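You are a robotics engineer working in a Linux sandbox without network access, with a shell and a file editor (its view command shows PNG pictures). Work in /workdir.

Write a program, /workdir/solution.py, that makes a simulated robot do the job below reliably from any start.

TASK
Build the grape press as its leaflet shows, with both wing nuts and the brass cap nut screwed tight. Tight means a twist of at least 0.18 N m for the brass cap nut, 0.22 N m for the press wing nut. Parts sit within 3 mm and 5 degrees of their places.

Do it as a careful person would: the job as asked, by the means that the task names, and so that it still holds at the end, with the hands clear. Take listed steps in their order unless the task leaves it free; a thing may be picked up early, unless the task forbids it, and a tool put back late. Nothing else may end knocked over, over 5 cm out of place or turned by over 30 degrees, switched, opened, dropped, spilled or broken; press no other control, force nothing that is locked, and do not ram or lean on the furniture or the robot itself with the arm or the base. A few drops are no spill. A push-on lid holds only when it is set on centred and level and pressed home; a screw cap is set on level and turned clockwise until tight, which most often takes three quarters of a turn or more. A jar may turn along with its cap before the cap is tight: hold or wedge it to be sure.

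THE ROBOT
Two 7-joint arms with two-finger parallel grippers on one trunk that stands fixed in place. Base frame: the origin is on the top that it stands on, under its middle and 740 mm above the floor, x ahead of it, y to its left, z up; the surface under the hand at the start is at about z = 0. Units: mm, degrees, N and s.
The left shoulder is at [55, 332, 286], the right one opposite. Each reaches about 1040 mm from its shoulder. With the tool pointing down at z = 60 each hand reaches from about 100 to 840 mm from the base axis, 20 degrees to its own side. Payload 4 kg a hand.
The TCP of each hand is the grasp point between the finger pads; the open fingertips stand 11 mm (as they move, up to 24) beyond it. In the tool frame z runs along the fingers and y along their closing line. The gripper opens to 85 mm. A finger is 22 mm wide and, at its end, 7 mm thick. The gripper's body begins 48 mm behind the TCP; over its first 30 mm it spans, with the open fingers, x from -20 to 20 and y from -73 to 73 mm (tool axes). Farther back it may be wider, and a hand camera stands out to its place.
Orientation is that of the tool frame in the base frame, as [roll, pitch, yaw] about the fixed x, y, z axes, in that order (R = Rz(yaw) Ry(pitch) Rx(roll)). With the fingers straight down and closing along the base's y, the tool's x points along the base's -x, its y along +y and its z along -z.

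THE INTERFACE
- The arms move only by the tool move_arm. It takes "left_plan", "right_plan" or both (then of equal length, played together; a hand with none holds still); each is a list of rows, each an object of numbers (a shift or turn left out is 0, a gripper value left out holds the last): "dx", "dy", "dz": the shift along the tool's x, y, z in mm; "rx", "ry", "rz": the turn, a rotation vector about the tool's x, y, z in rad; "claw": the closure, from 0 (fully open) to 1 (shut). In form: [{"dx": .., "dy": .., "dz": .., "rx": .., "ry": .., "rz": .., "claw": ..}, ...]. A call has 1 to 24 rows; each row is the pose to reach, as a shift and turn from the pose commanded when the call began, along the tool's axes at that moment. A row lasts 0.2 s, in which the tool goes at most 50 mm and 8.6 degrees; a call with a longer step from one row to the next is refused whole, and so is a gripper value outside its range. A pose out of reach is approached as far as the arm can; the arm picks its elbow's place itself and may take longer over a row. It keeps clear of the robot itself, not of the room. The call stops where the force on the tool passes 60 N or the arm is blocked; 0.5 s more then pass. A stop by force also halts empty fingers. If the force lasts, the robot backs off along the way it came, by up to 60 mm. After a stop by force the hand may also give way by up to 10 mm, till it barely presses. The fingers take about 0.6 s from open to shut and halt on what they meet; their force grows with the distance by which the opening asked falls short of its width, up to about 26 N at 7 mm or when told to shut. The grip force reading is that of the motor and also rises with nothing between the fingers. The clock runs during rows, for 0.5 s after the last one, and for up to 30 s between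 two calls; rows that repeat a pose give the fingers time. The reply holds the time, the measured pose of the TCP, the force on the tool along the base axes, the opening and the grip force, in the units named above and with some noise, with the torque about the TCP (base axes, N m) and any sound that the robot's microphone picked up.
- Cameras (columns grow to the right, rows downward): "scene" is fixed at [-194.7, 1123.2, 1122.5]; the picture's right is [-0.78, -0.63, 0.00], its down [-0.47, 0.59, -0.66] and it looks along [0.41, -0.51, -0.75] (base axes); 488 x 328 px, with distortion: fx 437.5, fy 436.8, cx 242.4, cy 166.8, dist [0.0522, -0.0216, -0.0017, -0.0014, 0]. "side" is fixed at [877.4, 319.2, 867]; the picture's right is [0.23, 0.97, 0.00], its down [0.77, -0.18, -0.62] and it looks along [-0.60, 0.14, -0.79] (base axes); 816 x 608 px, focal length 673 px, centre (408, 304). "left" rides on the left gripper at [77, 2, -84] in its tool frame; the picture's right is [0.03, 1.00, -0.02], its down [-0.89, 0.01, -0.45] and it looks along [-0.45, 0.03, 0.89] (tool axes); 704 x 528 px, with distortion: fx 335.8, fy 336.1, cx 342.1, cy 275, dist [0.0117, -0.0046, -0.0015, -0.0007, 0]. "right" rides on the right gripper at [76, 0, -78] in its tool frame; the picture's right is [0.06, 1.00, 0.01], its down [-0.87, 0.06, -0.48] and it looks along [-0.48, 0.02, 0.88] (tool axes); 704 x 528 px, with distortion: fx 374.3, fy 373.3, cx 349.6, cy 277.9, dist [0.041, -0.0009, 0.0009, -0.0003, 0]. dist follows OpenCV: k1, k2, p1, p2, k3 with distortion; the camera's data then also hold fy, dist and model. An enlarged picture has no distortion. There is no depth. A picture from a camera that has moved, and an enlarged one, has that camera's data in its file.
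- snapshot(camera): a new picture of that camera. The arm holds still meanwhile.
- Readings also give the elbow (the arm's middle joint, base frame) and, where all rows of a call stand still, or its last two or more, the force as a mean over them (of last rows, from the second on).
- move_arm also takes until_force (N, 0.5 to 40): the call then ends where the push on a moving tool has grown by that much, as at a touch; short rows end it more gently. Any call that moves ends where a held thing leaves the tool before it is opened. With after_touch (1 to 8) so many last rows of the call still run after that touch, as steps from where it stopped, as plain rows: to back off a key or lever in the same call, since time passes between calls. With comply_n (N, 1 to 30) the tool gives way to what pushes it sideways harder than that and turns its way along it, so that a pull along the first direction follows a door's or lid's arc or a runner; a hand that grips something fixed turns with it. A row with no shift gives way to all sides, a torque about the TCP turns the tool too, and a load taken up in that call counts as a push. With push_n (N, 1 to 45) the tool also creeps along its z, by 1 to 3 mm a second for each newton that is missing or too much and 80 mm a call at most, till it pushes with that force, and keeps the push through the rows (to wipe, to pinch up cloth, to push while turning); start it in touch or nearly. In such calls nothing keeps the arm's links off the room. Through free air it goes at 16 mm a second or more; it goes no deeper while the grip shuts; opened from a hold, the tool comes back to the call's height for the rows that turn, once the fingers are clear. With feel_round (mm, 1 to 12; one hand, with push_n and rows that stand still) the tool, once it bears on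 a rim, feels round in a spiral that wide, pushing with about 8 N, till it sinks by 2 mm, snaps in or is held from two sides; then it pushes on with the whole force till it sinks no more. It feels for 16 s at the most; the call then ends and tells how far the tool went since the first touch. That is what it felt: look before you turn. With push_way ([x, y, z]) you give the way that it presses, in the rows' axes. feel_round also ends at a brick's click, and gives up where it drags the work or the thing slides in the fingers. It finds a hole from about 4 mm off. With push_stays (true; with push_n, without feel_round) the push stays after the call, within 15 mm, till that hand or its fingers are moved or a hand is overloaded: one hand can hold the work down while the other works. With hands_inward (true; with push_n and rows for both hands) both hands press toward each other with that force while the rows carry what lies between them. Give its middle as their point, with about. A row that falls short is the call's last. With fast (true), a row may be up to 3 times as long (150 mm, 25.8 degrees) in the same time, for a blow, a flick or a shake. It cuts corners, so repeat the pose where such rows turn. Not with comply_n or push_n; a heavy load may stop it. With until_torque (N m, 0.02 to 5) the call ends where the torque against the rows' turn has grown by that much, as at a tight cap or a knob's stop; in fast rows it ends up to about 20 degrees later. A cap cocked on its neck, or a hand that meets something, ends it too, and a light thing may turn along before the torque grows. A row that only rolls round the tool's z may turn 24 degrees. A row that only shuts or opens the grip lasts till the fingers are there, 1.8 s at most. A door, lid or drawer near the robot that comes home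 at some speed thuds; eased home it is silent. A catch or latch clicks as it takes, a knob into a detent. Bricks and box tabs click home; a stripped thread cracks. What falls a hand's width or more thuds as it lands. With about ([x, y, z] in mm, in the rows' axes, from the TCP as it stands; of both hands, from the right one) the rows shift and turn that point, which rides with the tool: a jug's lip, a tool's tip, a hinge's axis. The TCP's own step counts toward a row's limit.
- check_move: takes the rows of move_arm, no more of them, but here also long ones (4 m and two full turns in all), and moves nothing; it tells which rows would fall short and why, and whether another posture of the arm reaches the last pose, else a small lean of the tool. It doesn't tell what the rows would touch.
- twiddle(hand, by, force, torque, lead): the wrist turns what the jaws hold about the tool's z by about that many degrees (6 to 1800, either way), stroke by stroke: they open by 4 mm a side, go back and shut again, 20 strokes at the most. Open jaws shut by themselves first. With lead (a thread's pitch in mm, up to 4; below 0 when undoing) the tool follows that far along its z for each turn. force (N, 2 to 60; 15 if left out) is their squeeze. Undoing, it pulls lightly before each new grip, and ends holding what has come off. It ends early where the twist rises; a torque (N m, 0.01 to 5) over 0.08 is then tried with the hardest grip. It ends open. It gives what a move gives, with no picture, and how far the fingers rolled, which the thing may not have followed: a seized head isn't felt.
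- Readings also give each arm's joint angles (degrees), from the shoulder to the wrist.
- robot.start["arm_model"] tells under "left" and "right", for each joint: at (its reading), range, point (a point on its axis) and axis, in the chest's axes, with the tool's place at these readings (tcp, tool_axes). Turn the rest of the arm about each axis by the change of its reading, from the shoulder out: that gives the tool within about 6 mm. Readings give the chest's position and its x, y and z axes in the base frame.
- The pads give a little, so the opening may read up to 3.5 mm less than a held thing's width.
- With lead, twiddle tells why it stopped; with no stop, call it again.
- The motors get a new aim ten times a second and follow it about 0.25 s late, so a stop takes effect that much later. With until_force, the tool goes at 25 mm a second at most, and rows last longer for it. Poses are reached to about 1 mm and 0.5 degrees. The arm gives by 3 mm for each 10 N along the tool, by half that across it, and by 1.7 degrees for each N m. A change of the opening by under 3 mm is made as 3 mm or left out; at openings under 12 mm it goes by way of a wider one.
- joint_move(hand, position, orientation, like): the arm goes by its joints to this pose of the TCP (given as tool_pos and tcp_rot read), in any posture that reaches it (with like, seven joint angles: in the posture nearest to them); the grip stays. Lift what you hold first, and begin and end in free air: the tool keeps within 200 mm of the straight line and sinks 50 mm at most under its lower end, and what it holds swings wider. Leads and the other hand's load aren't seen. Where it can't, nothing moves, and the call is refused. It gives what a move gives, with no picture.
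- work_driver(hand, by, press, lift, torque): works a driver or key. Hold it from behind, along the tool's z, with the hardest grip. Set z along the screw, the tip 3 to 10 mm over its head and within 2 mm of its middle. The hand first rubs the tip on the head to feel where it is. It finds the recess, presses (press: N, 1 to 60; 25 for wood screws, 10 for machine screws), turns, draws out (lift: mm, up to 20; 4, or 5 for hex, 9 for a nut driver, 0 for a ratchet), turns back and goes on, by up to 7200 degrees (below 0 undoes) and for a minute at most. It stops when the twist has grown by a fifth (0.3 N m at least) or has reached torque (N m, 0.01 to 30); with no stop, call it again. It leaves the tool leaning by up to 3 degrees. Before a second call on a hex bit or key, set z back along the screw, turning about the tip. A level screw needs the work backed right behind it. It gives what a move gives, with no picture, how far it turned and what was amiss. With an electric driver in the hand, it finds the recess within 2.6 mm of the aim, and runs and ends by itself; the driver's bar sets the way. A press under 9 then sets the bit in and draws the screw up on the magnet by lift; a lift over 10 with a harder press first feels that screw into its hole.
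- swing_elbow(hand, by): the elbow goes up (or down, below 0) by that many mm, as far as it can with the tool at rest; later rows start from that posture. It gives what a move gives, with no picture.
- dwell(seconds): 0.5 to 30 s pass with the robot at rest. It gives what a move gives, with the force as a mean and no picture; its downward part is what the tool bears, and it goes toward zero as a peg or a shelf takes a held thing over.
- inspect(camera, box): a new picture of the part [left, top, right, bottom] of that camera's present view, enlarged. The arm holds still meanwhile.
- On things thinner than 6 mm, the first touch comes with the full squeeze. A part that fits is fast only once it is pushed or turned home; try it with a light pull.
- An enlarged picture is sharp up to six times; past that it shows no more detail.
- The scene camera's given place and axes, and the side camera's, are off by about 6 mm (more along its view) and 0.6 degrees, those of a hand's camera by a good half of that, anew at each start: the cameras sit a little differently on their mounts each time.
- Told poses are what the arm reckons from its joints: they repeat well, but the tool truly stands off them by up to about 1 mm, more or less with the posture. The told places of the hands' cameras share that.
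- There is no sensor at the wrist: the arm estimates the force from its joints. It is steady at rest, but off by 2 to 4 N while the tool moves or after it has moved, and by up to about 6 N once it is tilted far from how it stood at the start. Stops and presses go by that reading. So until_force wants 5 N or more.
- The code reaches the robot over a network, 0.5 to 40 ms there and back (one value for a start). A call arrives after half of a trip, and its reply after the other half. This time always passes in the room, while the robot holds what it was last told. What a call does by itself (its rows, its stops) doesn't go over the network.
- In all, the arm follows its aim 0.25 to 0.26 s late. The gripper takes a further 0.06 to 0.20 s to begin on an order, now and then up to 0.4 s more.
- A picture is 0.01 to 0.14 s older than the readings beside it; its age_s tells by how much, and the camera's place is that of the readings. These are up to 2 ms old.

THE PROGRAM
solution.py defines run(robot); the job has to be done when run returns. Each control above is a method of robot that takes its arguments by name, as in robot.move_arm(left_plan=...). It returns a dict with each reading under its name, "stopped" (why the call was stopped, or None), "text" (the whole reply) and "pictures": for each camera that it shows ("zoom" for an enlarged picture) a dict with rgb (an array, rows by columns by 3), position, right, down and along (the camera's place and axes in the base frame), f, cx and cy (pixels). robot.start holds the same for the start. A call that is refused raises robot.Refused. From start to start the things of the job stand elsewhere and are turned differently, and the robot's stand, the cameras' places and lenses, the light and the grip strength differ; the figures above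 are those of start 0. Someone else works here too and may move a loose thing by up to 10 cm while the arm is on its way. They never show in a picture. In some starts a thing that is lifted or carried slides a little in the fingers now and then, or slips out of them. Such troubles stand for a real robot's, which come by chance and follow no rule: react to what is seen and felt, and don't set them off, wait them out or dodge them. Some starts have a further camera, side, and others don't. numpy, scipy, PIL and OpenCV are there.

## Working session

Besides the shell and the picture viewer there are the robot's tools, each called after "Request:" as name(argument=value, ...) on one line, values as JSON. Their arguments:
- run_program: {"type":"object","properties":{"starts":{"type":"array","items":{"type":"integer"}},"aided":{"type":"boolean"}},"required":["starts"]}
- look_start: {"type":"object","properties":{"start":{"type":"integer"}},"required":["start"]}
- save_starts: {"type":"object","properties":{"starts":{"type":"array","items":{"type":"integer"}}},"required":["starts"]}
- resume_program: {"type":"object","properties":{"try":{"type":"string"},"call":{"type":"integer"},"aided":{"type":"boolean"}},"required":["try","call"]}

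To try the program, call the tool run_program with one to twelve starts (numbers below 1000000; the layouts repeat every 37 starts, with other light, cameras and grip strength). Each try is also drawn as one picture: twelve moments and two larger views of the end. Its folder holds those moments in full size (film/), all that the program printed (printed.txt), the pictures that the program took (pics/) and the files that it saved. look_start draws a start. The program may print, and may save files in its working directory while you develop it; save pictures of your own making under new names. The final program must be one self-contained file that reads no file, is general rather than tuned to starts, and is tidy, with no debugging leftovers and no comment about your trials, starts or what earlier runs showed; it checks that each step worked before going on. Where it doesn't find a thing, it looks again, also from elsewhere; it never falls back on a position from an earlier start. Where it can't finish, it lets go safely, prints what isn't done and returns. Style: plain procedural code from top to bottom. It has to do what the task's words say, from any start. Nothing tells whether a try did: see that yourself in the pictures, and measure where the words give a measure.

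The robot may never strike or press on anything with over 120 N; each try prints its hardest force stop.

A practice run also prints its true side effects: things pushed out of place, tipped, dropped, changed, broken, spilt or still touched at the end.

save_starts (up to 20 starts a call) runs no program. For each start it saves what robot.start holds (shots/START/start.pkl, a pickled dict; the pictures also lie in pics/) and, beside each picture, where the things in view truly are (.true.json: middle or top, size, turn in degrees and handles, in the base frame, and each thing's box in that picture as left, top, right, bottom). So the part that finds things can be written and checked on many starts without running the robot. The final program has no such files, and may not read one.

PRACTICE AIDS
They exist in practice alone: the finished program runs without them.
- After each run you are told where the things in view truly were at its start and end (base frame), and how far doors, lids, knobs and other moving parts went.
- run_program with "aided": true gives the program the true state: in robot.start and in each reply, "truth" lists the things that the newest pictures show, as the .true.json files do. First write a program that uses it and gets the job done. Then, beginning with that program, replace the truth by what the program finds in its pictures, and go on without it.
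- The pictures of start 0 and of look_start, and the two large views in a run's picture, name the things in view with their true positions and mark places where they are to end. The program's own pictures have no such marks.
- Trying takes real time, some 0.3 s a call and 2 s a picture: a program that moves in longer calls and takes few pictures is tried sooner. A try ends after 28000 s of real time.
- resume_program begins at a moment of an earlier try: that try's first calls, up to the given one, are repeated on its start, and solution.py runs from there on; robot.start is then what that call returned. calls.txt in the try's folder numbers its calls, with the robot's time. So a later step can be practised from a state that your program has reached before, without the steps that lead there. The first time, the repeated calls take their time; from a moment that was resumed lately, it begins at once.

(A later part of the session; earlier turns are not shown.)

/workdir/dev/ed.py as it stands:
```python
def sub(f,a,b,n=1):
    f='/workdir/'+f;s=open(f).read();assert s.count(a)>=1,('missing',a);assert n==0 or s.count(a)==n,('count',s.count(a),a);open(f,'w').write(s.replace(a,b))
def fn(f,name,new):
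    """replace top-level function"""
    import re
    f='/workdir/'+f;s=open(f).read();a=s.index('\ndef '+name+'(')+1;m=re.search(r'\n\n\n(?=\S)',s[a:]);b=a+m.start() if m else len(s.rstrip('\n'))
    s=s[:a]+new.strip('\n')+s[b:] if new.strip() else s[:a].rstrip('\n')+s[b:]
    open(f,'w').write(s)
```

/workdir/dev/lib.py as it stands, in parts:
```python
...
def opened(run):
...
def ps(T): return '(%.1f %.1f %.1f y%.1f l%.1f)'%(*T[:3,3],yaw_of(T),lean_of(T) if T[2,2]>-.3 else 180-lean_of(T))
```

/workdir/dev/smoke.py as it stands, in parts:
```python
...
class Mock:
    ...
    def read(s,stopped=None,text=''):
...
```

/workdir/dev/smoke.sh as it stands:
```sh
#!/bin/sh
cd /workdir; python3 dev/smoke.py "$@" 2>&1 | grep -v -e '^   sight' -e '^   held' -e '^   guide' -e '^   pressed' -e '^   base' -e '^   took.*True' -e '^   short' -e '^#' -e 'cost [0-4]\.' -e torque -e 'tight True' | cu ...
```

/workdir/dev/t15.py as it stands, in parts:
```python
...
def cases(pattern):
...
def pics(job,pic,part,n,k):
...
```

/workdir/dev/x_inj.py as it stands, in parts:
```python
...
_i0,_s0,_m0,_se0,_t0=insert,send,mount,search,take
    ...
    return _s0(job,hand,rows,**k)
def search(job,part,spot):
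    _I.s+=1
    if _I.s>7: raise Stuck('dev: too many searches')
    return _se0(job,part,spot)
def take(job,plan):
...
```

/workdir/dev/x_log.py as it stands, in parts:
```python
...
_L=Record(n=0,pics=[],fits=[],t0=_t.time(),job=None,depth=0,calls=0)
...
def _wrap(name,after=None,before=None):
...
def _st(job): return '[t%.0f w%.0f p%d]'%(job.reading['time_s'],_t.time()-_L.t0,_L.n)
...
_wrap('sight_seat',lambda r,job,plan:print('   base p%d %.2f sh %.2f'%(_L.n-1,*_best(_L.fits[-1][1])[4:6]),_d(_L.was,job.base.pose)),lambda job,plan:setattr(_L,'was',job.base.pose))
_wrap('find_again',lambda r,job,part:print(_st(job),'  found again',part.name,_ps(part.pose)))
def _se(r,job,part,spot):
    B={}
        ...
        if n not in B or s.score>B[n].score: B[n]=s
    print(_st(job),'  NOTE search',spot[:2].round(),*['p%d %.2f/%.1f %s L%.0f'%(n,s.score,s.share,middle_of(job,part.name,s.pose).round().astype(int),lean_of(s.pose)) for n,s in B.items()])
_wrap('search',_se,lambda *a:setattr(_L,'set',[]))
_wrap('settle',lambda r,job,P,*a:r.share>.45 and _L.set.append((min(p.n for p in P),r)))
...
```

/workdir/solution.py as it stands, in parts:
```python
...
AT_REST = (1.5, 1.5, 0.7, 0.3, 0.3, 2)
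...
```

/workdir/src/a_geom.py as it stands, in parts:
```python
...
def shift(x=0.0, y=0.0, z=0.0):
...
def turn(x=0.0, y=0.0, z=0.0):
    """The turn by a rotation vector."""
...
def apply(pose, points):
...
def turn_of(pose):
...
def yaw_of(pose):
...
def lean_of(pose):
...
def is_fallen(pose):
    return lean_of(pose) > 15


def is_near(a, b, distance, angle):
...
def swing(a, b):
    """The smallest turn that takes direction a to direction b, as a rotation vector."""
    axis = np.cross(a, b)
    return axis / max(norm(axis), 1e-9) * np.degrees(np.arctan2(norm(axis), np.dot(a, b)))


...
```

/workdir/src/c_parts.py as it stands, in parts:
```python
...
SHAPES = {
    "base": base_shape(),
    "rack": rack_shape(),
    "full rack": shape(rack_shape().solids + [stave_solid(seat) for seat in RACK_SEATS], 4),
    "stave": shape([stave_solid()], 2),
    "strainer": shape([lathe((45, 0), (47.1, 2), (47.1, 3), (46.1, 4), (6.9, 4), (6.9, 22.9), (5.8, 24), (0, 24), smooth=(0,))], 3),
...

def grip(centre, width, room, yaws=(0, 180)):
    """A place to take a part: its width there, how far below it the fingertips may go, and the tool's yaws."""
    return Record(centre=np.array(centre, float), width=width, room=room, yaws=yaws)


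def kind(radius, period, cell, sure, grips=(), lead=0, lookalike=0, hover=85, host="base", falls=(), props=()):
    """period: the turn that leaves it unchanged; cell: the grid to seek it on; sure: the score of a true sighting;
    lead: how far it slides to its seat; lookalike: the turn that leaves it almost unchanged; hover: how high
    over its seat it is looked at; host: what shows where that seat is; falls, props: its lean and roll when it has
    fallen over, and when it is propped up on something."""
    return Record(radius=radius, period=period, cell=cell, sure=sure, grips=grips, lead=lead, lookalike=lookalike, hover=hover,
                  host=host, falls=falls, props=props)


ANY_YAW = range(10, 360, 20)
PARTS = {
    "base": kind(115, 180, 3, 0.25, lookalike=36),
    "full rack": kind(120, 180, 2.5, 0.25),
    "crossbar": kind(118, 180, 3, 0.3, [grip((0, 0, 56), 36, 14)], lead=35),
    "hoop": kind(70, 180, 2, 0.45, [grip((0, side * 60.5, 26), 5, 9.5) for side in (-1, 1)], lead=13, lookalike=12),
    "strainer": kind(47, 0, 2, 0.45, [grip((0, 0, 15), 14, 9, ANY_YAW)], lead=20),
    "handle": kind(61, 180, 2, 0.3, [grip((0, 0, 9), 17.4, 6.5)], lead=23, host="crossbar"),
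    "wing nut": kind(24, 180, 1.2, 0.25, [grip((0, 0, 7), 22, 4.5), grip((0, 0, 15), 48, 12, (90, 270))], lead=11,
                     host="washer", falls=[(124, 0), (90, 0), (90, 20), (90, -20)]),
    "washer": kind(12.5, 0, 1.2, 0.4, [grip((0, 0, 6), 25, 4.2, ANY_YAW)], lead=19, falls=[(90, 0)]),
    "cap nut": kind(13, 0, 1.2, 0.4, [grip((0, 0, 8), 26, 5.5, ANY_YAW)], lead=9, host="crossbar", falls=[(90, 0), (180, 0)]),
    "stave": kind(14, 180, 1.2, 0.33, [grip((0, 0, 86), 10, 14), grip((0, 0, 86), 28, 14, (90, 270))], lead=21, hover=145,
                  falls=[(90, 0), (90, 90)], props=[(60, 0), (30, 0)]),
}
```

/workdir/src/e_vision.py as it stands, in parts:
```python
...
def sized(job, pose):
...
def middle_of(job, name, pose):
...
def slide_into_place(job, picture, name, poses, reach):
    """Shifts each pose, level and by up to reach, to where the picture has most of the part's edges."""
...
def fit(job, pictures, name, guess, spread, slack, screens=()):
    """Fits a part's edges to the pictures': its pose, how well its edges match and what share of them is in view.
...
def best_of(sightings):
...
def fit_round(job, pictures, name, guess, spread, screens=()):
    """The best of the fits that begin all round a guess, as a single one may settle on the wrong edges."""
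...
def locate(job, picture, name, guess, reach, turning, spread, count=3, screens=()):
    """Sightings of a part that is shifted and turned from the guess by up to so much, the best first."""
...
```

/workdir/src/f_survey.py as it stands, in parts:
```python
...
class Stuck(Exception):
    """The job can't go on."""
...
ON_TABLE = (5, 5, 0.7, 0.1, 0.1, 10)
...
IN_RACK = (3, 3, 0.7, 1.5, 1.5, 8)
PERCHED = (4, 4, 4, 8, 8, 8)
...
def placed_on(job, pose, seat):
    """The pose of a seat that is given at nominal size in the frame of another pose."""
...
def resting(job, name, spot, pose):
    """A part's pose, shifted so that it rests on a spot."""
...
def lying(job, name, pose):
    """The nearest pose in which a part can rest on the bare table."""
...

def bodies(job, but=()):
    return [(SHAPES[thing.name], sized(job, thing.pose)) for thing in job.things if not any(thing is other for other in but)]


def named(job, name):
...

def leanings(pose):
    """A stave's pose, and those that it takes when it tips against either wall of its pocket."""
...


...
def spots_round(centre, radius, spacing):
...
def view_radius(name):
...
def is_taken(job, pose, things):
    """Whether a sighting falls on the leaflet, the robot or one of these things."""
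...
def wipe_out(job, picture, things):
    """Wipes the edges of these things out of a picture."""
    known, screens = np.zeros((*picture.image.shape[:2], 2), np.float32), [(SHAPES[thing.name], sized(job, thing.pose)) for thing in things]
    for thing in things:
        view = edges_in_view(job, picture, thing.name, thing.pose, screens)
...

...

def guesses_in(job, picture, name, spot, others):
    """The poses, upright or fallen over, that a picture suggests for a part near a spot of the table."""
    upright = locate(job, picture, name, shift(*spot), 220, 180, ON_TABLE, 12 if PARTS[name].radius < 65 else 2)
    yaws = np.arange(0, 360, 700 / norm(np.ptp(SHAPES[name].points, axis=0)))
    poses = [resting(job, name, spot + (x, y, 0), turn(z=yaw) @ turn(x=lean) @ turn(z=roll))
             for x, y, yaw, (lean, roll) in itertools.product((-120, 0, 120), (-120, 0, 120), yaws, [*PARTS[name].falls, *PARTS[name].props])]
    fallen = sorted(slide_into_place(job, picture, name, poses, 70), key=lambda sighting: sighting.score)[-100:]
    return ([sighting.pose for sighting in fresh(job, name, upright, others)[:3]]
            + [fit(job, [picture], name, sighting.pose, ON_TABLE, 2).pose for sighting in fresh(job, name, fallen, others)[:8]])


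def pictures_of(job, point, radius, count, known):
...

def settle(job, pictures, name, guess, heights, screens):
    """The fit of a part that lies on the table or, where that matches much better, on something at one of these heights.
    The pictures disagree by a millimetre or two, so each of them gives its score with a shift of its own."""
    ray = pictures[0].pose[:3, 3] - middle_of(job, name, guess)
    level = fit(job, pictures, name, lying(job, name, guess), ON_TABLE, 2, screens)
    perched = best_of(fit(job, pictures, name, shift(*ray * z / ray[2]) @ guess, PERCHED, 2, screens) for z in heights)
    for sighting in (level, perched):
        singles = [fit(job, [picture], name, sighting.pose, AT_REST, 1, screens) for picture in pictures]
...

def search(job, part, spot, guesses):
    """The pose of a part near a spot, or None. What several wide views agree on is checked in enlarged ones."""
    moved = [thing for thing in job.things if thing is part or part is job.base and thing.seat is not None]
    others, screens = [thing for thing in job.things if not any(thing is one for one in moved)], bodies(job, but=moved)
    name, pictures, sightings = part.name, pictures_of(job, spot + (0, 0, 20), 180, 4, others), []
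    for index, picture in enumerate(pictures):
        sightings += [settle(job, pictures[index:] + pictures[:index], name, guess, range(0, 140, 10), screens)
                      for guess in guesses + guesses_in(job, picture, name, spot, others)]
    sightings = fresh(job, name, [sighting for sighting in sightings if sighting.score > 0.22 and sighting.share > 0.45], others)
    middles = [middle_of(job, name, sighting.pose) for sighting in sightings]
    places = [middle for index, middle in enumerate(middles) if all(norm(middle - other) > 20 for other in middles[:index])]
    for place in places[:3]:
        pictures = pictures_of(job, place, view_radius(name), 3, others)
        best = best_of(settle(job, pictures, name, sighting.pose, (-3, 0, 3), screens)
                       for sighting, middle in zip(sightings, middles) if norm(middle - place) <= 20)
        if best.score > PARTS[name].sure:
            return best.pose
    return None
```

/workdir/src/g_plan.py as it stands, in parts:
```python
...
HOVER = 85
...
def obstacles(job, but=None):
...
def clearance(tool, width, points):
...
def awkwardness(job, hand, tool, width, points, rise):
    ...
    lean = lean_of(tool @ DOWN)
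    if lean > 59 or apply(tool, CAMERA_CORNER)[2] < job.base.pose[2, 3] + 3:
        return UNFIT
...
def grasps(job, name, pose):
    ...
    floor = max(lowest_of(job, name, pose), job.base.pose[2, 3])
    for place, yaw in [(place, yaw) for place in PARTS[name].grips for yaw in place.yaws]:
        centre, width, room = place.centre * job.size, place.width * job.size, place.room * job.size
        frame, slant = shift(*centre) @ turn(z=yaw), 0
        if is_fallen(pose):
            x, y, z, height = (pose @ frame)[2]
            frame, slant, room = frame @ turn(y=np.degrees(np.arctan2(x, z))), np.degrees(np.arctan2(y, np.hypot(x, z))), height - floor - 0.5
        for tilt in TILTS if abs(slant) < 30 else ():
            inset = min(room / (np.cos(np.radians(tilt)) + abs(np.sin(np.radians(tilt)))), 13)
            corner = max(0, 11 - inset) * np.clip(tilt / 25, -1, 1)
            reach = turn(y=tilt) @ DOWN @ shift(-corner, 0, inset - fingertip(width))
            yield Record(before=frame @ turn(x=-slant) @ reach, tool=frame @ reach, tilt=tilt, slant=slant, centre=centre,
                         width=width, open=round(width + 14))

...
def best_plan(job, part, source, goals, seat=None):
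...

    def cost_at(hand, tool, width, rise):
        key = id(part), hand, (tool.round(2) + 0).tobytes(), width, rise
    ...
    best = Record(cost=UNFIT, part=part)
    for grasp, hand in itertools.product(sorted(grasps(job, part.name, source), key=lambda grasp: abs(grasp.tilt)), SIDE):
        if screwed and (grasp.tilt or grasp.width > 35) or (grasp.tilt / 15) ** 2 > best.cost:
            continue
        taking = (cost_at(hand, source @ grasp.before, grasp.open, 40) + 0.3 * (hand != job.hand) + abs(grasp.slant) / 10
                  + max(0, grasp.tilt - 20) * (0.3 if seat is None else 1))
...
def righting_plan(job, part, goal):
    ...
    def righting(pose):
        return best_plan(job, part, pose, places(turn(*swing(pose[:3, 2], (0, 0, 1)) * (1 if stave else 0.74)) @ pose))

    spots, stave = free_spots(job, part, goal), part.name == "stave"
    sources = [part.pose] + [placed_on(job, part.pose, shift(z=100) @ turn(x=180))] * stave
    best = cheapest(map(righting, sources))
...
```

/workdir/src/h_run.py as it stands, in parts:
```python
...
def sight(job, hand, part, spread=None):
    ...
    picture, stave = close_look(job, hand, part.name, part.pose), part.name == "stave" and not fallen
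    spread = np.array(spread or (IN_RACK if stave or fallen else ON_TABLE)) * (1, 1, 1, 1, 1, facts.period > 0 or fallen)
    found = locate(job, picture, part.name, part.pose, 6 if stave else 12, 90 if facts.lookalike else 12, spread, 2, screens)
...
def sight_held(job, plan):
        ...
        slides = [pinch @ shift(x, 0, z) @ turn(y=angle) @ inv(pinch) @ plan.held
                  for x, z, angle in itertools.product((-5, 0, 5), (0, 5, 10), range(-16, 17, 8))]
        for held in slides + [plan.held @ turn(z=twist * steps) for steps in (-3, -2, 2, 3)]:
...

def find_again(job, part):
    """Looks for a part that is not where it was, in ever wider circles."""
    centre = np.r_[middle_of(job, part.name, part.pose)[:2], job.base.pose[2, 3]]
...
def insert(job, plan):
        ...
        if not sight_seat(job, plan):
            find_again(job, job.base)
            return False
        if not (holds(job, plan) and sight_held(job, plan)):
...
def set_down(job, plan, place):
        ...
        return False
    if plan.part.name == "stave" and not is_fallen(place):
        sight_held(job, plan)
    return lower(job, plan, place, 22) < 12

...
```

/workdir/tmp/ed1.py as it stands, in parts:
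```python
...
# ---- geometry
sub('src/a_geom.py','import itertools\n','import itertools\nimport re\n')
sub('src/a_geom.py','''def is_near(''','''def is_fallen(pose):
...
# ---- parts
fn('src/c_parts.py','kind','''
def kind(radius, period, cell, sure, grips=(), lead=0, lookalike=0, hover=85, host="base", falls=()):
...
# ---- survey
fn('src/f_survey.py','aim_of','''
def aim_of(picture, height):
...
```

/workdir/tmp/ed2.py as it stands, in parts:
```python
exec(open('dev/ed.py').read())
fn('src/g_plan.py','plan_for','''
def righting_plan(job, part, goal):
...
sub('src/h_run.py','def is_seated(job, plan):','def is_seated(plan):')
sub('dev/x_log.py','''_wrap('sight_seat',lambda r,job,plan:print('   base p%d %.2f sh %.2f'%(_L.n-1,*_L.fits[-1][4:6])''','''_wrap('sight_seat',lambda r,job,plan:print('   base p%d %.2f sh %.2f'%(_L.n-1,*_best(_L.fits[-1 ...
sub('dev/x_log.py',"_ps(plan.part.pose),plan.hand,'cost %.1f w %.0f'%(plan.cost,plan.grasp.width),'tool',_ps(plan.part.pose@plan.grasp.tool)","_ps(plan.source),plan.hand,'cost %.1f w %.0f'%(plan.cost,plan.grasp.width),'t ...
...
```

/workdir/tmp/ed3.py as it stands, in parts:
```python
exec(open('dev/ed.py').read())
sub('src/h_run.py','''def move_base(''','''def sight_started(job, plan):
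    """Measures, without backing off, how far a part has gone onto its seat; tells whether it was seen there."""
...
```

View /workdir/tmp/m.png

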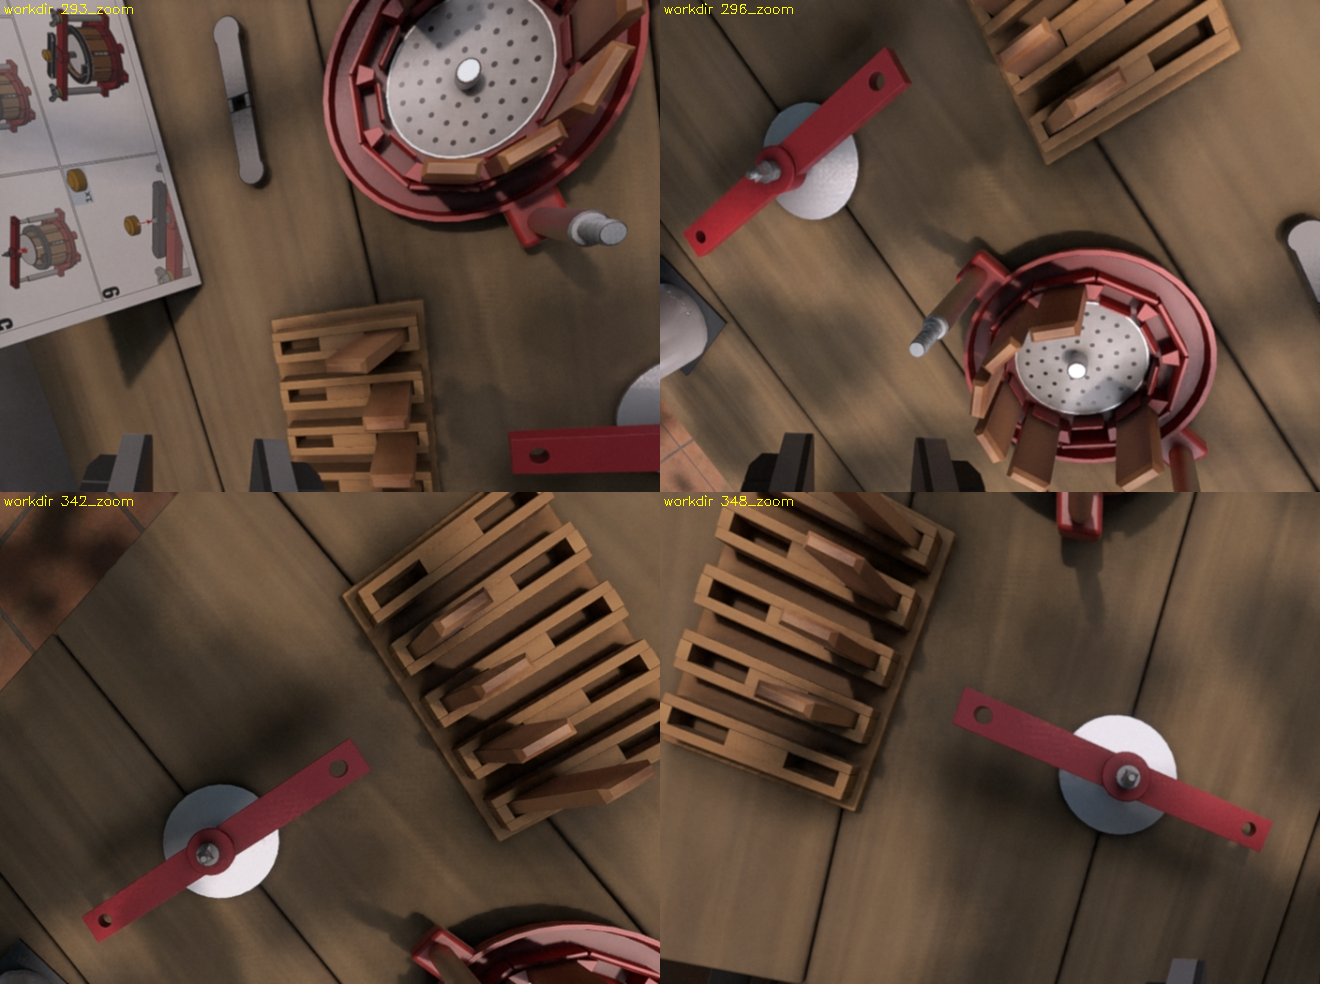

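```bash
cd /workdir && cat > tmp/e.py <<'E'
exec(open('dev/ed.py').read())
fn('src/f_survey.py','guesses_in','''
def guesses_in(job, picture, name, spot, others):
    """The poses, upright or fallen over, that a picture suggests for a part near a spot of the table."""
    upright = locate(job, picture, name, shift(*spot), 220, 180, ON_TABLE, 12 if PARTS[name].radius < 65 else 2)
    yaws, tumbles = np.arange(0, 360, 700 / norm(np.ptp(SHAPES[name].points, axis=0))), [*PARTS[name].falls, *PARTS[name].props]
    poses = [resting(job, name, spot + (x, y, 0), turn(z=yaw) @ turn(x=lean) @ turn(z=roll))
             for x, y, yaw, (lean, roll) in itertools.product((-120, 0, 120), (-120, 0, 120), yaws, tumbles)]
    fallen = sorted(slide_into_place(job, picture, name, poses, 70), key=lambda sighting: sighting.score)[-400:]
    fallen = [fit(job, [picture], name, sighting.pose, PERCHED, 2) for sighting in fallen]
    return [sighting.pose for sighting in fresh(job, name, upright, others, 3) + fresh(job, name, fallen, others, 6)]
''')
fn('src/f_survey.py','fresh','''
def fresh(job, name, sightings, others, count):
    """The best sightings of a part, without those that fall on a better one or on one of the other things."""
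    middles, kept = [middle_of(job, thing.name, thing.pose) for thing in others], []
    for sighting in sorted(sightings, key=lambda sighting: -sighting.score):
        if (len(kept) < count and sighting.share > 0.45 and not is_taken(job, sighting.pose, [])
                and norm(middles - middle_of(job, name, sighting.pose), axis=1).min() > 10
                and not any(is_near(sighting.pose, better.pose, 20, 20) for better in kept)):
            kept.append(sighting)
    return kept
''')
sub('src/f_survey.py','''    for sighting in (level, perched):''','''    perched = fit_round(job, pictures, name, perched.pose, (0.8, 0.8, 0.8, 5, 5, 5), screens)
    for sighting in (level, perched):''')
fn('src/f_survey.py','search','''
def search(job, part, spot, guesses):
    """The pose of a part near a spot, or None. What several wide views agree on is checked in enlarged ones."""
    moved = [thing for thing in job.things if thing is part or part is job.base and thing.seat is not None]
    others, screens = [thing for thing in job.things if not any(thing is one for one in moved)], bodies(job, but=moved)
    name, pictures = part.name, pictures_of(job, spot + (0, 0, 20), 180, 4, others)
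    sightings = [settle(job, pictures, name, guess, [0], screens) for guess in guesses if pictures]
    for index, picture in enumerate(pictures):
        sightings += [settle(job, pictures[index:] + pictures[:index], name, guess, range(0, 140, 10), screens)
                      for guess in guesses_in(job, picture, name, spot, others)]
    sightings = fresh(job, name, [sighting for sighting in sightings if sighting.score > 0.26], others, 20)
    middles = [middle_of(job, name, sighting.pose) for sighting in sightings]
    places = [middle for index, middle in enumerate(middles) if all(norm(middle - other) > 20 for other in middles[:index])]
    for place in places[:3]:
        pictures = pictures_of(job, place, view_radius(name), 3, others) or pictures
        poses = [sighting.pose for sighting, middle in zip(sightings, middles) if norm(middle - place) <= 20]
        best = best_of(settle(job, pictures, name, pose, (-3, 0, 3), screens) for pose in poses + [upended(job, name, poses[0])])
        if best.score > max(0.4, PARTS[name].sure + 0.07):
            return best.pose
    return None
''')
sub('src/f_survey.py','def bodies(','''def upended(job, name, pose):
    return placed_on(job, pose, shift(z=SHAPES[name].points[:, 2].max()) @ turn(x=180))


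def bodies(''')
E
python3 tmp/e.py;  (python3 dev/t15.py wide '047_start31' 44 68 191 > tmp/w1.txt &  python3 dev/t15.py wide '047_start35' 75 92 132 > tmp/w2.txt; wait) ; cat tmp/w1.txt tmp/w2.txt
```

```text
31 | stave | 44 | d69 | 57s | **0.48/0.8 L90 | 0.37/0.8 L90
31 | stave | 68 | d138 | 58s | 0.27/0.7 L66 | **0.26/0.8 L90
31 | washer | 191 | d71 | 42s | **0.52/1.0 L90 | 0.34/1.0 L69
35 | stave | 75 | d83 | 54s | 0.37/0.5 L32 | 0.34/0.5 L90 | 0.32/0.5 L84
35 | stave | 92 | d126 | 60s | 0.31/0.6 L90
35 | stave | 132 | d62 | 64s | **0.58/1.0 L90 | 0.33/0.8 L82 | 0.28/0.7 L90
```

```bash
cd /workdir && cat > tmp/a.py <<'E'
__name__='x'
exec(open('dev/t15.py').read())
for r,job,pic,L,part,spot,sets,true in cases('047_start35'):
    n0=sets[0][0]
    if n0 not in (75,92): continue
    name=part.name;others=[t for t in job.things if t is not part];screens=bodies(job,but=[part]);P=pics(job,pic,part,n0,4)
    S=shift(468.5,174.7,6.5)@turn(z=-15.3)
    R=[(x,y,settle(job,P,name,S@shift(z=12)@turn(x,y)@shift(z=-12),(0,),screens)) for x in (-5,0,5) for y in (-24,-16,-8,0,8,16,24)]
    for x,y,b in sorted(R,key=lambda r:-r[2].score)[:4]: print(n0,x,y,'%.2f %.2f'%(b.score,b.share),(inv(S)@b.pose)[:3,3],turn_of(inv(S)@b.pose))
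    b=best_of(r[2] for r in R)
    for p in P: print('  %.2f %.2f'%(next(slide_into_place(job,p,name,[b.pose],5)).score,next(slide_into_place(job,p,name,[b.pose],70)).score), '%.2f'%fit(job,[p],name,b.pose,AT_REST,1,screens).score)
E
python3 tmp/a.py
```

```text
75 -5 16 0.26 0.92 [-2.44  2.97  1.52] [ 0.65 13.83 -0.74]
75 0 8 0.26 0.92 [-2.41  2.98  1.53] [ 0.65 13.82 -0.81]
75 0 16 0.26 0.93 [-2.44  2.97  1.53] [ 0.65 13.83 -0.74]
75 0 24 0.23 0.89 [-7.62  2.51  2.37] [ 0.48 17.16 -0.19]
  1.49 1.49 0.20
  1.71 1.71 0.34
  1.70 1.70 0.24
  2.36 2.36 0.27
92 5 8 0.27 0.75 [ 0.42  0.   -2.68] [-0.1  13.25  0.14]
92 5 16 0.27 0.75 [ 0.36  0.01 -2.58] [-0.11 13.27  0.12]
92 0 16 0.26 0.75 [ 0.35 -0.22  0.02] [-0.79 12.77 -0.17]
92 0 24 0.26 0.75 [-1.95  0.81  1.01] [-0.27 14.07 -0.4 ]
  2.84 2.84 0.34
  1.16 1.39 0.45
  2.44 2.44 0.33
  0.52 1.59 0.10
```

```bash
cd /workdir && cat > tmp/e.py <<'E'
exec(open('dev/ed.py').read())
fn('src/f_survey.py','leanings','''
def leanings(pose, along=(0,)):
    """A stave's pose, and those that it takes when it tips against either wall of its pocket and by these angles along it."""
    return [pose @ shift(z=12) @ turn(x, y) @ shift(z=-12) for x in (0, -5, 5) for y in along]
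''')
fn('src/f_survey.py','search','''
def search(job, name, spot, others):
    """The likeliest places of a part near a spot, by what several wide views agree on; each as a list of poses."""
    pictures, sightings = pictures_of(job, spot + (0, 0, 20), 180, 4, others), []
    for index, picture in enumerate(pictures):
        sightings += [settle(job, pictures[index:] + pictures[:index], name, guess, range(0, 140, 10), others)
                      for guess in guesses_in(job, picture, name, spot, others)]
    places = []
    for sighting in fresh(job, name, [sighting for sighting in sightings if sighting.score > 0.25], others, 20):
        near = [poses for poses in places if norm(middle_of(job, name, poses[0]) - middle_of(job, name, sighting.pose)) < 20]
        if near:
            near[0].append(sighting.pose)
        else:
            places.append([sighting.pose, upended(job, name, sighting.pose)])
    return places[:4]


def find_again(job, part, source):
    """Looks for a part where it last rested, then in ever wider circles. Enlarged pictures have to bear out what is found."""
    others = [thing for thing in job.things if thing is not part and (part is not job.base or thing.seat is None)]
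    name, centre = part.name, np.r_[middle_of(job, part.name, part.pose)[:2], job.base.pose[2, 3]]
    spots = sorted(spots_round(centre, 540, 180), key=lambda spot: norm(spot - centre))
    for poses in itertools.chain([leanings(source, range(-16, 17, 8))], (poses for spot in spots for poses in search(job, name, spot, others))):
        if pictures := pictures_of(job, middle_of(job, name, poses[0]), view_radius(name), 3, others):
            best = best_of(settle(job, pictures, name, pose, (-3, 0, 3), others) for pose in poses)
            if best.score > max(0.4, PARTS[name].sure + 0.07):
                pose = upended(job, name, best.pose) if PARTS[name].reversible and lean_of(best.pose) > 90 else best.pose
                part.pose = pose @ turn(z=180 * (abs(yaw_of(inv(part.pose) @ pose)) > 90))
                return
    raise Stuck(f"the {name} is lost")
''')
sub('src/f_survey.py','range(-16, 17, 8))]','(0, -8, 8, -16, 16))]')
fn('src/h_run.py','find_again','')
sub('src/f_survey.py','def settle(job, pictures, name, guess, heights, screens):','def settle(job, pictures, name, guess, heights, others):')
sub('src/f_survey.py','    ray = pictures[0].pose[:3, 3] - middle_of(job, name, guess)\n','    ray, screens = pictures[0].pose[:3, 3] - middle_of(job, name, guess), bodies(job, others)\n')
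fn('src/f_survey.py','bodies','''
def bodies(job, things=None, but=None):
    return [(SHAPES[thing.name], sized(job, thing.pose)) for thing in things or job.things if thing is not but]
''')
sub('src/f_survey.py','[(SHAPES[thing.name], sized(job, thing.pose)) for thing in things]\n    for','bodies(job, things)\n    for')
import re
s=open('src/h_run.py').read();s=re.sub(r'but=\[([\w.]+)\]',r'but=\1',s);open('src/h_run.py','w').write(s)
sub('src/h_run.py','''            find_again(job, part)
        if not is_near''','''            find_again(job, part, part.pose)
        if not is_near''')
sub('src/h_run.py','''            find_again(job, job.base)
''','''            find_again(job, job.base, job.base.pose)
            move_base(job, job.base.pose)
''')
sub('src/h_run.py','''            find_again(job, part)
        elif''','''            find_again(job, part, plan.source)
        elif''')
sub('src/h_run.py','''    if plan.part.name == "stave" and not is_fallen(place):
        sight_held(job, plan)
''','')
sub('src/h_run.py','''    spread = np.array(spread or (IN_RACK if stave or fallen else ON_TABLE)) * (1, 1, 1, 1, 1, facts.period > 0 or fallen)''',
'''    level = not stave and is_near(part.pose, lying(job, part.name, part.pose), 4, 1)
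    spread = np.array(spread or (ON_TABLE if level else IN_RACK)) * (1, 1, 1, 1, 1, facts.period > 0 or fallen)''')
s=open('src/c_parts.py').read();a=s.index('def grip(')
open('src/c_parts.py','w').write(s[:a]+'''def grip(centre, width, room, yaws=(0, 180)):
    """A place to take a part: its width there, how far below it the fingertips may go, and the tool's yaws."""
    return Record(centre=np.array(centre, float), width=width, room=room, yaws=yaws)


def kind(radius, period, cell, sure, grips=(), **facts):
    """What is known about a kind of part.

    period: the turn that leaves it unchanged        lookalike: the turn that leaves it almost unchanged
    cell: the grid to seek it on                     sure: the score of a true sighting
    lead: how far it slides to its seat              hover: how high over its seat it is looked at
    host: what shows where that seat is              reversible: whether it is the same upside down
    falls: its leans and rolls when fallen over      props: those when it is propped up on something
    rescues: further grips for when it has fallen over"""
    usual = dict(lookalike=0, lead=0, hover=85, host="base", reversible=False, falls=[], props=[], rescues=[])
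    return Record(radius=radius, period=period, cell=cell, sure=sure, grips=grips, **usual | facts)


def stave_grips(*heights):
    return [grip((0, 0, z), width, 14, yaws) for z in heights for width, yaws in ((10, (0, 180)), (28, (90, 270)))]


ANY_YAW = range(10, 360, 20)
PARTS = {
    "base": kind(115, 180, 3, 0.25, lookalike=36),
    "full rack": kind(120, 180, 2.5, 0.25),
    "crossbar": kind(118, 180, 3, 0.3, [grip((0, 0, 56), 36, 14)], lead=35),
    "hoop": kind(70, 180, 2, 0.45, [grip((0, side * 60.5, 26), 5, 9.5) for side in (-1, 1)], lead=13, lookalike=12),
    "strainer": kind(47, 0, 2, 0.45, [grip((0, 0, 15), 14, 9, ANY_YAW)], lead=20),
    "handle": kind(61, 180, 2, 0.3, [grip((0, 0, 9), 17.4, 6.5)], lead=23, host="crossbar", reversible=True),
    "wing nut": kind(24, 180, 1.2, 0.25, [grip((0, 0, 7), 22, 4.5), grip((0, 0, 15), 48, 12, (90, 270))], lead=11,
                     host="washer", falls=[(124, 0), (180, 0)], props=[(90, 0), (90, 20), (90, -20)]),
    "washer": kind(12.5, 0, 1.2, 0.4, [grip((0, 0, 6), 25, 4.2, ANY_YAW)], lead=19, reversible=True, falls=[(90, 0)]),
    "cap nut": kind(13, 0, 1.2, 0.4, [grip((0, 0, 8), 26, 5.5, ANY_YAW)], lead=9, host="crossbar", falls=[(90, 0), (180, 0)]),
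    "stave": kind(14, 180, 1.2, 0.33, stave_grips(86), lead=21, hover=145, reversible=True, rescues=stave_grips(50, 68),
                  falls=[(90, 0), (90, 90)], props=[(60, 0), (30, 0), (15, 0), (15, 90)]),
}
''')
sub('src/g_plan.py','''    for place, yaw in [(place, yaw) for place in PARTS[name].grips for yaw in place.yaws]:''','''    for place, yaw in [(place, yaw) for place in PARTS[name].grips + PARTS[name].rescues * is_fallen(pose) for yaw in place.yaws]:''')
sub('src/a_geom.py','return lean_of(pose) > 15','return bool(lean_of(pose) > 20)')
sub('src/g_plan.py','frame, slant = shift(*centre) @ turn(z=yaw), 0','frame, slant, lever = shift(*centre) @ turn(z=yaw), 0, 0')
sub('src/g_plan.py','''height - floor - 0.5
''','''height - floor - 0.5
            lever = norm((apply(pose, centre) - middle_of(job, name, pose))[:2])
''')
sub('src/g_plan.py','tilt=tilt, slant=slant, centre=centre,','tilt=tilt, risk=abs(slant) / 10 + lever / 2,')
sub('src/g_plan.py','                         width=width, open','                         centre=centre, width=width, open')
sub('src/g_plan.py','abs(grasp.slant) / 10','grasp.risk')
sub('src/g_plan.py','''    sources = [part.pose] + [placed_on(job, part.pose, shift(z=100) @ turn(x=180))] * stave''','''    sources = [part.pose] + [upended(job, part.name, part.pose)] * PARTS[part.name].reversible''')
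E
python3 tmp/e.py; cat > tmp/a.py <<'E'
exec(open('dev/lib.py').read())
job,L,pic=opened('047_start31');part=[t for t in named(job,'washer') if t.seat is None][0];print(ps(part.pose))
P=obstacles(job,but=part);R=[]
for g in grasps(job,'washer',part.pose):
  for h in SIDE:
    T=part.pose@g.before;poses=[T,T@shift(z=-HOVER),shift(z=40)@T]
    lw=min(leeway(h,p,172) for p in poses)
    if lw>-3: R.append((min(clearance(p,g.open,P) for p in poses),h,g.tilt,ps(T),lw,is_hemmed_in(h,poses[1],g.open),clearance(T,g.open,COLUMNS.points)))
for h in SIDE:
  for r in sorted([r for r in R if r[1]==h],reverse=True)[:5]: print(r)
E
python3 tmp/a.py | sed 's/np.float64//g' | cut -c1-170
```

```text
(84.7 -262.1 -7.0 y-0.1 l0.0)
((0.5300058559288345), 'left', 32, '(86.2 -258.2 20.7 y69.9 l32.0)', (-2.771896671398892), False, (4.5375950810890515))
((-0.3376708343398036), 'left', -56, '(97.3 -259.9 17.1 y-170.1 l56.0)', (28.378699946623698), False, (-0.33457226828630837))
((-0.8423562014240833), 'left', -48, '(94.6 -260.4 18.8 y-170.1 l48.0)', (34.840058939725694), False, (-0.8423562014240833))
((-0.8423562014240922), 'left', 48, '(94.6 -260.4 18.8 y9.9 l48.0)', (34.84005893972571), False, (-0.8423562014240922))
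((-1.2458243071218362), 'left', -56, '(95.8 -255.8 17.1 y-150.1 l56.0)', (24.452060526202928), False, (-1.2458243071218362))
((-0.8423562014240922), 'right', 48, '(94.6 -260.4 18.8 y9.9 l48.0)', (4.435910196247505), False, (-0.8423562014240922))
((-1.245824307121893), 'right', 40, '(90.9 -258.6 20.0 y29.9 l40.0)', (1.1423500949454137), False, (-1.245824307121893))
((-3.0033946768802053), 'right', 48, '(84.7 -252.1 18.8 y90.0 l48.0)', (9.129541511524621), False, (0.26775636294874516))
((-3.0033946768802195), 'right', 40, '(84.7 -255.0 20.0 y90.0 l40.0)', (2.8839947947937787), False, (-0.2977658695713785))
((-5.425061860575852), 'right', 48, '(93.4 -257.1 18.8 y29.9 l48.0)', (7.323233297152058), False, (-1.24582430712195))
```

```bash
cd /workdir && cat > tmp/e.py <<'E'
exec(open('dev/ed.py').read())
sub('src/c_parts.py','falls=[(124, 0), (180, 0)]','falls=[(124, 0)]')
sub('src/g_plan.py','risk=abs(slant) / 10 + lever / 2','risk=(tilt / 15) ** 2 + abs(slant) / 10 + lever / 2')
sub('src/g_plan.py','key=lambda grasp: abs(grasp.tilt))','key=lambda grasp: grasp.risk)')
sub('src/g_plan.py','or (grasp.tilt / 15) ** 2 > best.cost','or grasp.risk > best.cost')
sub('src/g_plan.py','(hand != job.hand) + grasp.risk\n','(hand != job.hand) + grasp.risk - (grasp.tilt / 15) ** 2\n')
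sub('src/g_plan.py','risk=(tilt / 15) ** 2 + abs(slant) / 10 + lever / 2','risk=abs(slant) / 10 + lever / 2')
sub('src/g_plan.py',' + grasp.risk - (grasp.tilt / 15) ** 2\n',' + grasp.risk\n')
sub('src/g_plan.py','key=lambda grasp: grasp.risk)','key=least_cost)')
sub('src/g_plan.py','or grasp.risk > best.cost','or least_cost(grasp) > best.cost')
sub('src/g_plan.py','''    def cost_at(hand''','''    def least_cost(grasp):
        return grasp.risk + (grasp.tilt / 15) ** 2

    def cost_at(hand''')
sub('src/g_plan.py','''    if lean > 59 or apply(tool, CAMERA_CORNER)[2] < job.base.pose[2, 3] + 3:''','''    corners = [CAMERA_CORNER] + [(x, side * (width / 2 + 7), fingertip(width) - 6) for x in (-9, 9) for side in (-1, 1)]
    if lean > 59 or apply(tool, corners)[:, 2].min() < job.base.pose[2, 3] + 3:''')
sub('src/g_plan.py','''        return best_plan(job, part, pose, places(turn(*swing(pose[:3, 2], (0, 0, 1)) * (1 if stave else 0.74)) @ pose))

    spots, stave = free_spots(job, part, goal), part.name == "stave"''','''        share = 1 if part.name == "stave" else min(0.74, 92 / lean_of(pose))
        return best_plan(job, part, pose, places(turn(*swing(pose[:3, 2], (0, 0, 1)) * share) @ pose))

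    spots = free_spots(job, part, goal)''')
sub('dev/x_log.py',"lambda r,job,part:print(_st(job),'  found again'","lambda r,job,part,src:_se(job,part) or print(_st(job),'  found again'")
sub('dev/x_log.py',"def _se(r,job,part,spot):","def _se(job,part):")
sub('dev/x_log.py',"""    print(_st(job),'  NOTE search',spot[:2].round(),*['p%d""","""    _L.set=[]
    if B: print(_st(job),'  NOTE search',_L.spot[:2].round(),*['p%d""")
sub('dev/x_log.py',"""_wrap('search',_se,lambda *a:setattr(_L,'set',[]))""","""_L.set=[]
_wrap('search',None,lambda job,name,spot,o:(_se(job,Record(name=name)),setattr(_L,'spot',spot)))
_wrap('find_again',None,lambda job,part,src:(setattr(_L,'spot',src[:3,3]),setattr(_L,'set',[])))""")
sub('dev/x_inj.py','def search(job,part,spot):','def search(*a):')
sub('dev/x_inj.py','_se0(job,part,spot)','_se0(*a)')
E
python3 tmp/e.py; cat > dev/t16.py <<'E'
"""plans for the fallen parts of logged runs"""
import re
exec(open('/workdir/dev/lib.py').read())
for d in sorted(glob.glob('/workdir/runs/'+sys.argv[1])):
    r=d.split('/')[-1];job,L,pic=opened(r);job.failed=[];seen=set()
    for l in open(d+'/printed.txt'):
        if l.startswith('#'): k=int(l.split()[0][1:])
        m=re.search(r' p(\d+)\] TAKE (.*?) \(.*? l([\d.]+)\)',l)
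        if m and float(m[3])>20 and k not in seen:
            seen.add(k);job.things=[Record(name=n,pose=T,seat=None) for n,T in L['pics'][int(m[1])]['things']];job.base=job.things[0]
            t=time.time();p=plan_for(job,*steps(job)[k])
            print(r,k,m[2],'%.0fs'%(time.time()-t),ps(p.source),p.hand,'cost %.0f'%p.cost,p.grasp.tilt,'z%.0f'%p.grasp.centre[2],'->',ps(p.goal),flush=True)
E
(python3 dev/t16.py '047_start3[124]' > tmp/w1.txt & python3 dev/t16.py '047_start3[56]' > tmp/w2.txt; wait); cat tmp/w1.txt tmp/w2.txt
cat > tmp/a.py <<'E'
exec(open('dev/lib.py').read())
for r,n,name,T,k in (('047_start31',58,'stave',shift(313,118,8)@turn(z=-40)@turn(x=90)@turn(z=90)@shift(z=-48),2),('047_start35',289,'cap nut',shift(313,-71,8)@turn(x=179.9),18)):
    job,L,pic=opened(r);job.failed=[];job.things=[Record(name=n,pose=T,seat=None) for n,T in L['pics'][n]['things']];job.base=job.things[0]
    part=max(named(job,name),key=lambda t:t.pose[2,3]);part.pose=lying(job,name,T)
    for i in range(2):
        t=time.time();p=plan_for(job,*steps(job)[k]);print('%.0fs'%(time.time()-t),ps(p.source),p.hand,'cost %.0f'%p.cost,p.grasp.tilt,'z%.0f'%p.grasp.centre[2],'->',ps(p.goal),lean_of(p.goal));part.pose=lying(job,name,p.goal)
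E
python3 tmp/a.py
```

```text
047_start31 9 stave 3s (592.6 103.4 -1.4 y-38.5 l87.3) left cost 33 -32 z47 -> (489.8 -77.1 -5.3 y130.4 l0.0)
047_start31 13 washer 2s (471.8 -90.5 3.3 y-58.1 l90.0) left cost 12 -40 z6 -> (191.3 172.2 -1.1 y-128.1 l23.4)
047_start32 10 stave 82s (486.2 83.2 1.3 y54.5 l91.5) right cost 5 10 z46 -> (525.0 -1.8 0.6 y124.5 l91.5)
047_start32 15 wing nut 1s (277.6 150.6 5.3 y88.0 l55.9) right cost 40 40 z14 -> (365.2 -107.1 -1.1 y38.0 l32.3)
047_start34 8 stave 2s (328.0 348.2 4.2 y165.6 l62.3) right cost 17 -20 z51 -> (487.4 52.9 -0.8 y-1.4 l0.0)
047_start34 10 stave 4s (488.0 160.3 4.5 y-0.2 l89.3) left cost 20 -40 z51 -> (387.1 228.1 -1.0 y0.9 l0.0)
047_start35 8 stave 73s (396.4 88.1 25.3 y-30.4 l0.0) left cost 1 0 z84 -> (419.6 61.7 25.3 y-66.7 l0.0)
047_start36 2 stave 70s (368.9 227.6 -3.4 y-83.6 l90.0) right cost 27 -10 z85 -> (560.4 198.7 -4.6 y-73.6 l90.0)
047_start36 5 stave 1s (389.3 220.3 0.7 y-89.6 l56.4) right cost 20 0 z50 -> (412.8 184.5 -9.6 y-54.3 l0.0)
1s (283.4 82.7 7.4 y5.0 l90.0) left cost 42 -32 z81 -> (389.9 -101.7 -5.8 y40.0 l0.0) 0.0
0s (294.5 -50.5 22.4 y91.0 l0.0) right cost 0 0 z81 -> (185.2 -52.8 22.4 y-88.8 l0.0) 0.0029367784410821852
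2s (313.0 -71.0 14.9 y0.0 l0.0) left cost 4 20 z8 -> (468.0 -85.6 14.9 y70.0 l0.0) 179.9999887056363
1s (468.0 -85.6 14.9 y70.0 l0.0) left cost 0 0 z8 -> (393.0 -160.6 14.9 y100.0 l0.0) 179.99998873795212
```

```bash
cd /workdir && python3 - <<'E'
exec(open('dev/ed.py').read())
sub('src/a_geom.py','''    axis = np.cross(a, b)
    return axis / max(norm(axis), 1e-9) *''','''    axis = np.cross(a, b) + (1e-9, 0, 0)
    return axis / norm(axis) *''')
E
python3 tmp/a.py | tail -2; ./mk.sh dev/x_log.py; dev/smoke.sh 041_start30 | head; ./mk.sh dev/x_inj.py dev/x_log.py
```

```text
50s (313.0 -71.0 14.9 y0.0 l0.0) left cost 4 20 z8 -> (318.0 -210.6 14.9 y150.0 l0.0) 180.0
2s (318.0 -210.6 14.9 y150.0 l0.0) left cost 24 -56 z8 -> (388.2 -164.0 9.0 y-62.4 l88.0) 88.00000000032958
1699 solution.py
== 041_start30
[t379 w7 p107] TAKE handle (408.8 34.8 -0.9 y71.5 l0.0) left cost 21.2 w 16 tilt -40 (406.4 27.7 26.9 y71.5 l40.0) -> (287.7 82.9 209.2 y-117.8 l40.0)
1733 solution.py
```

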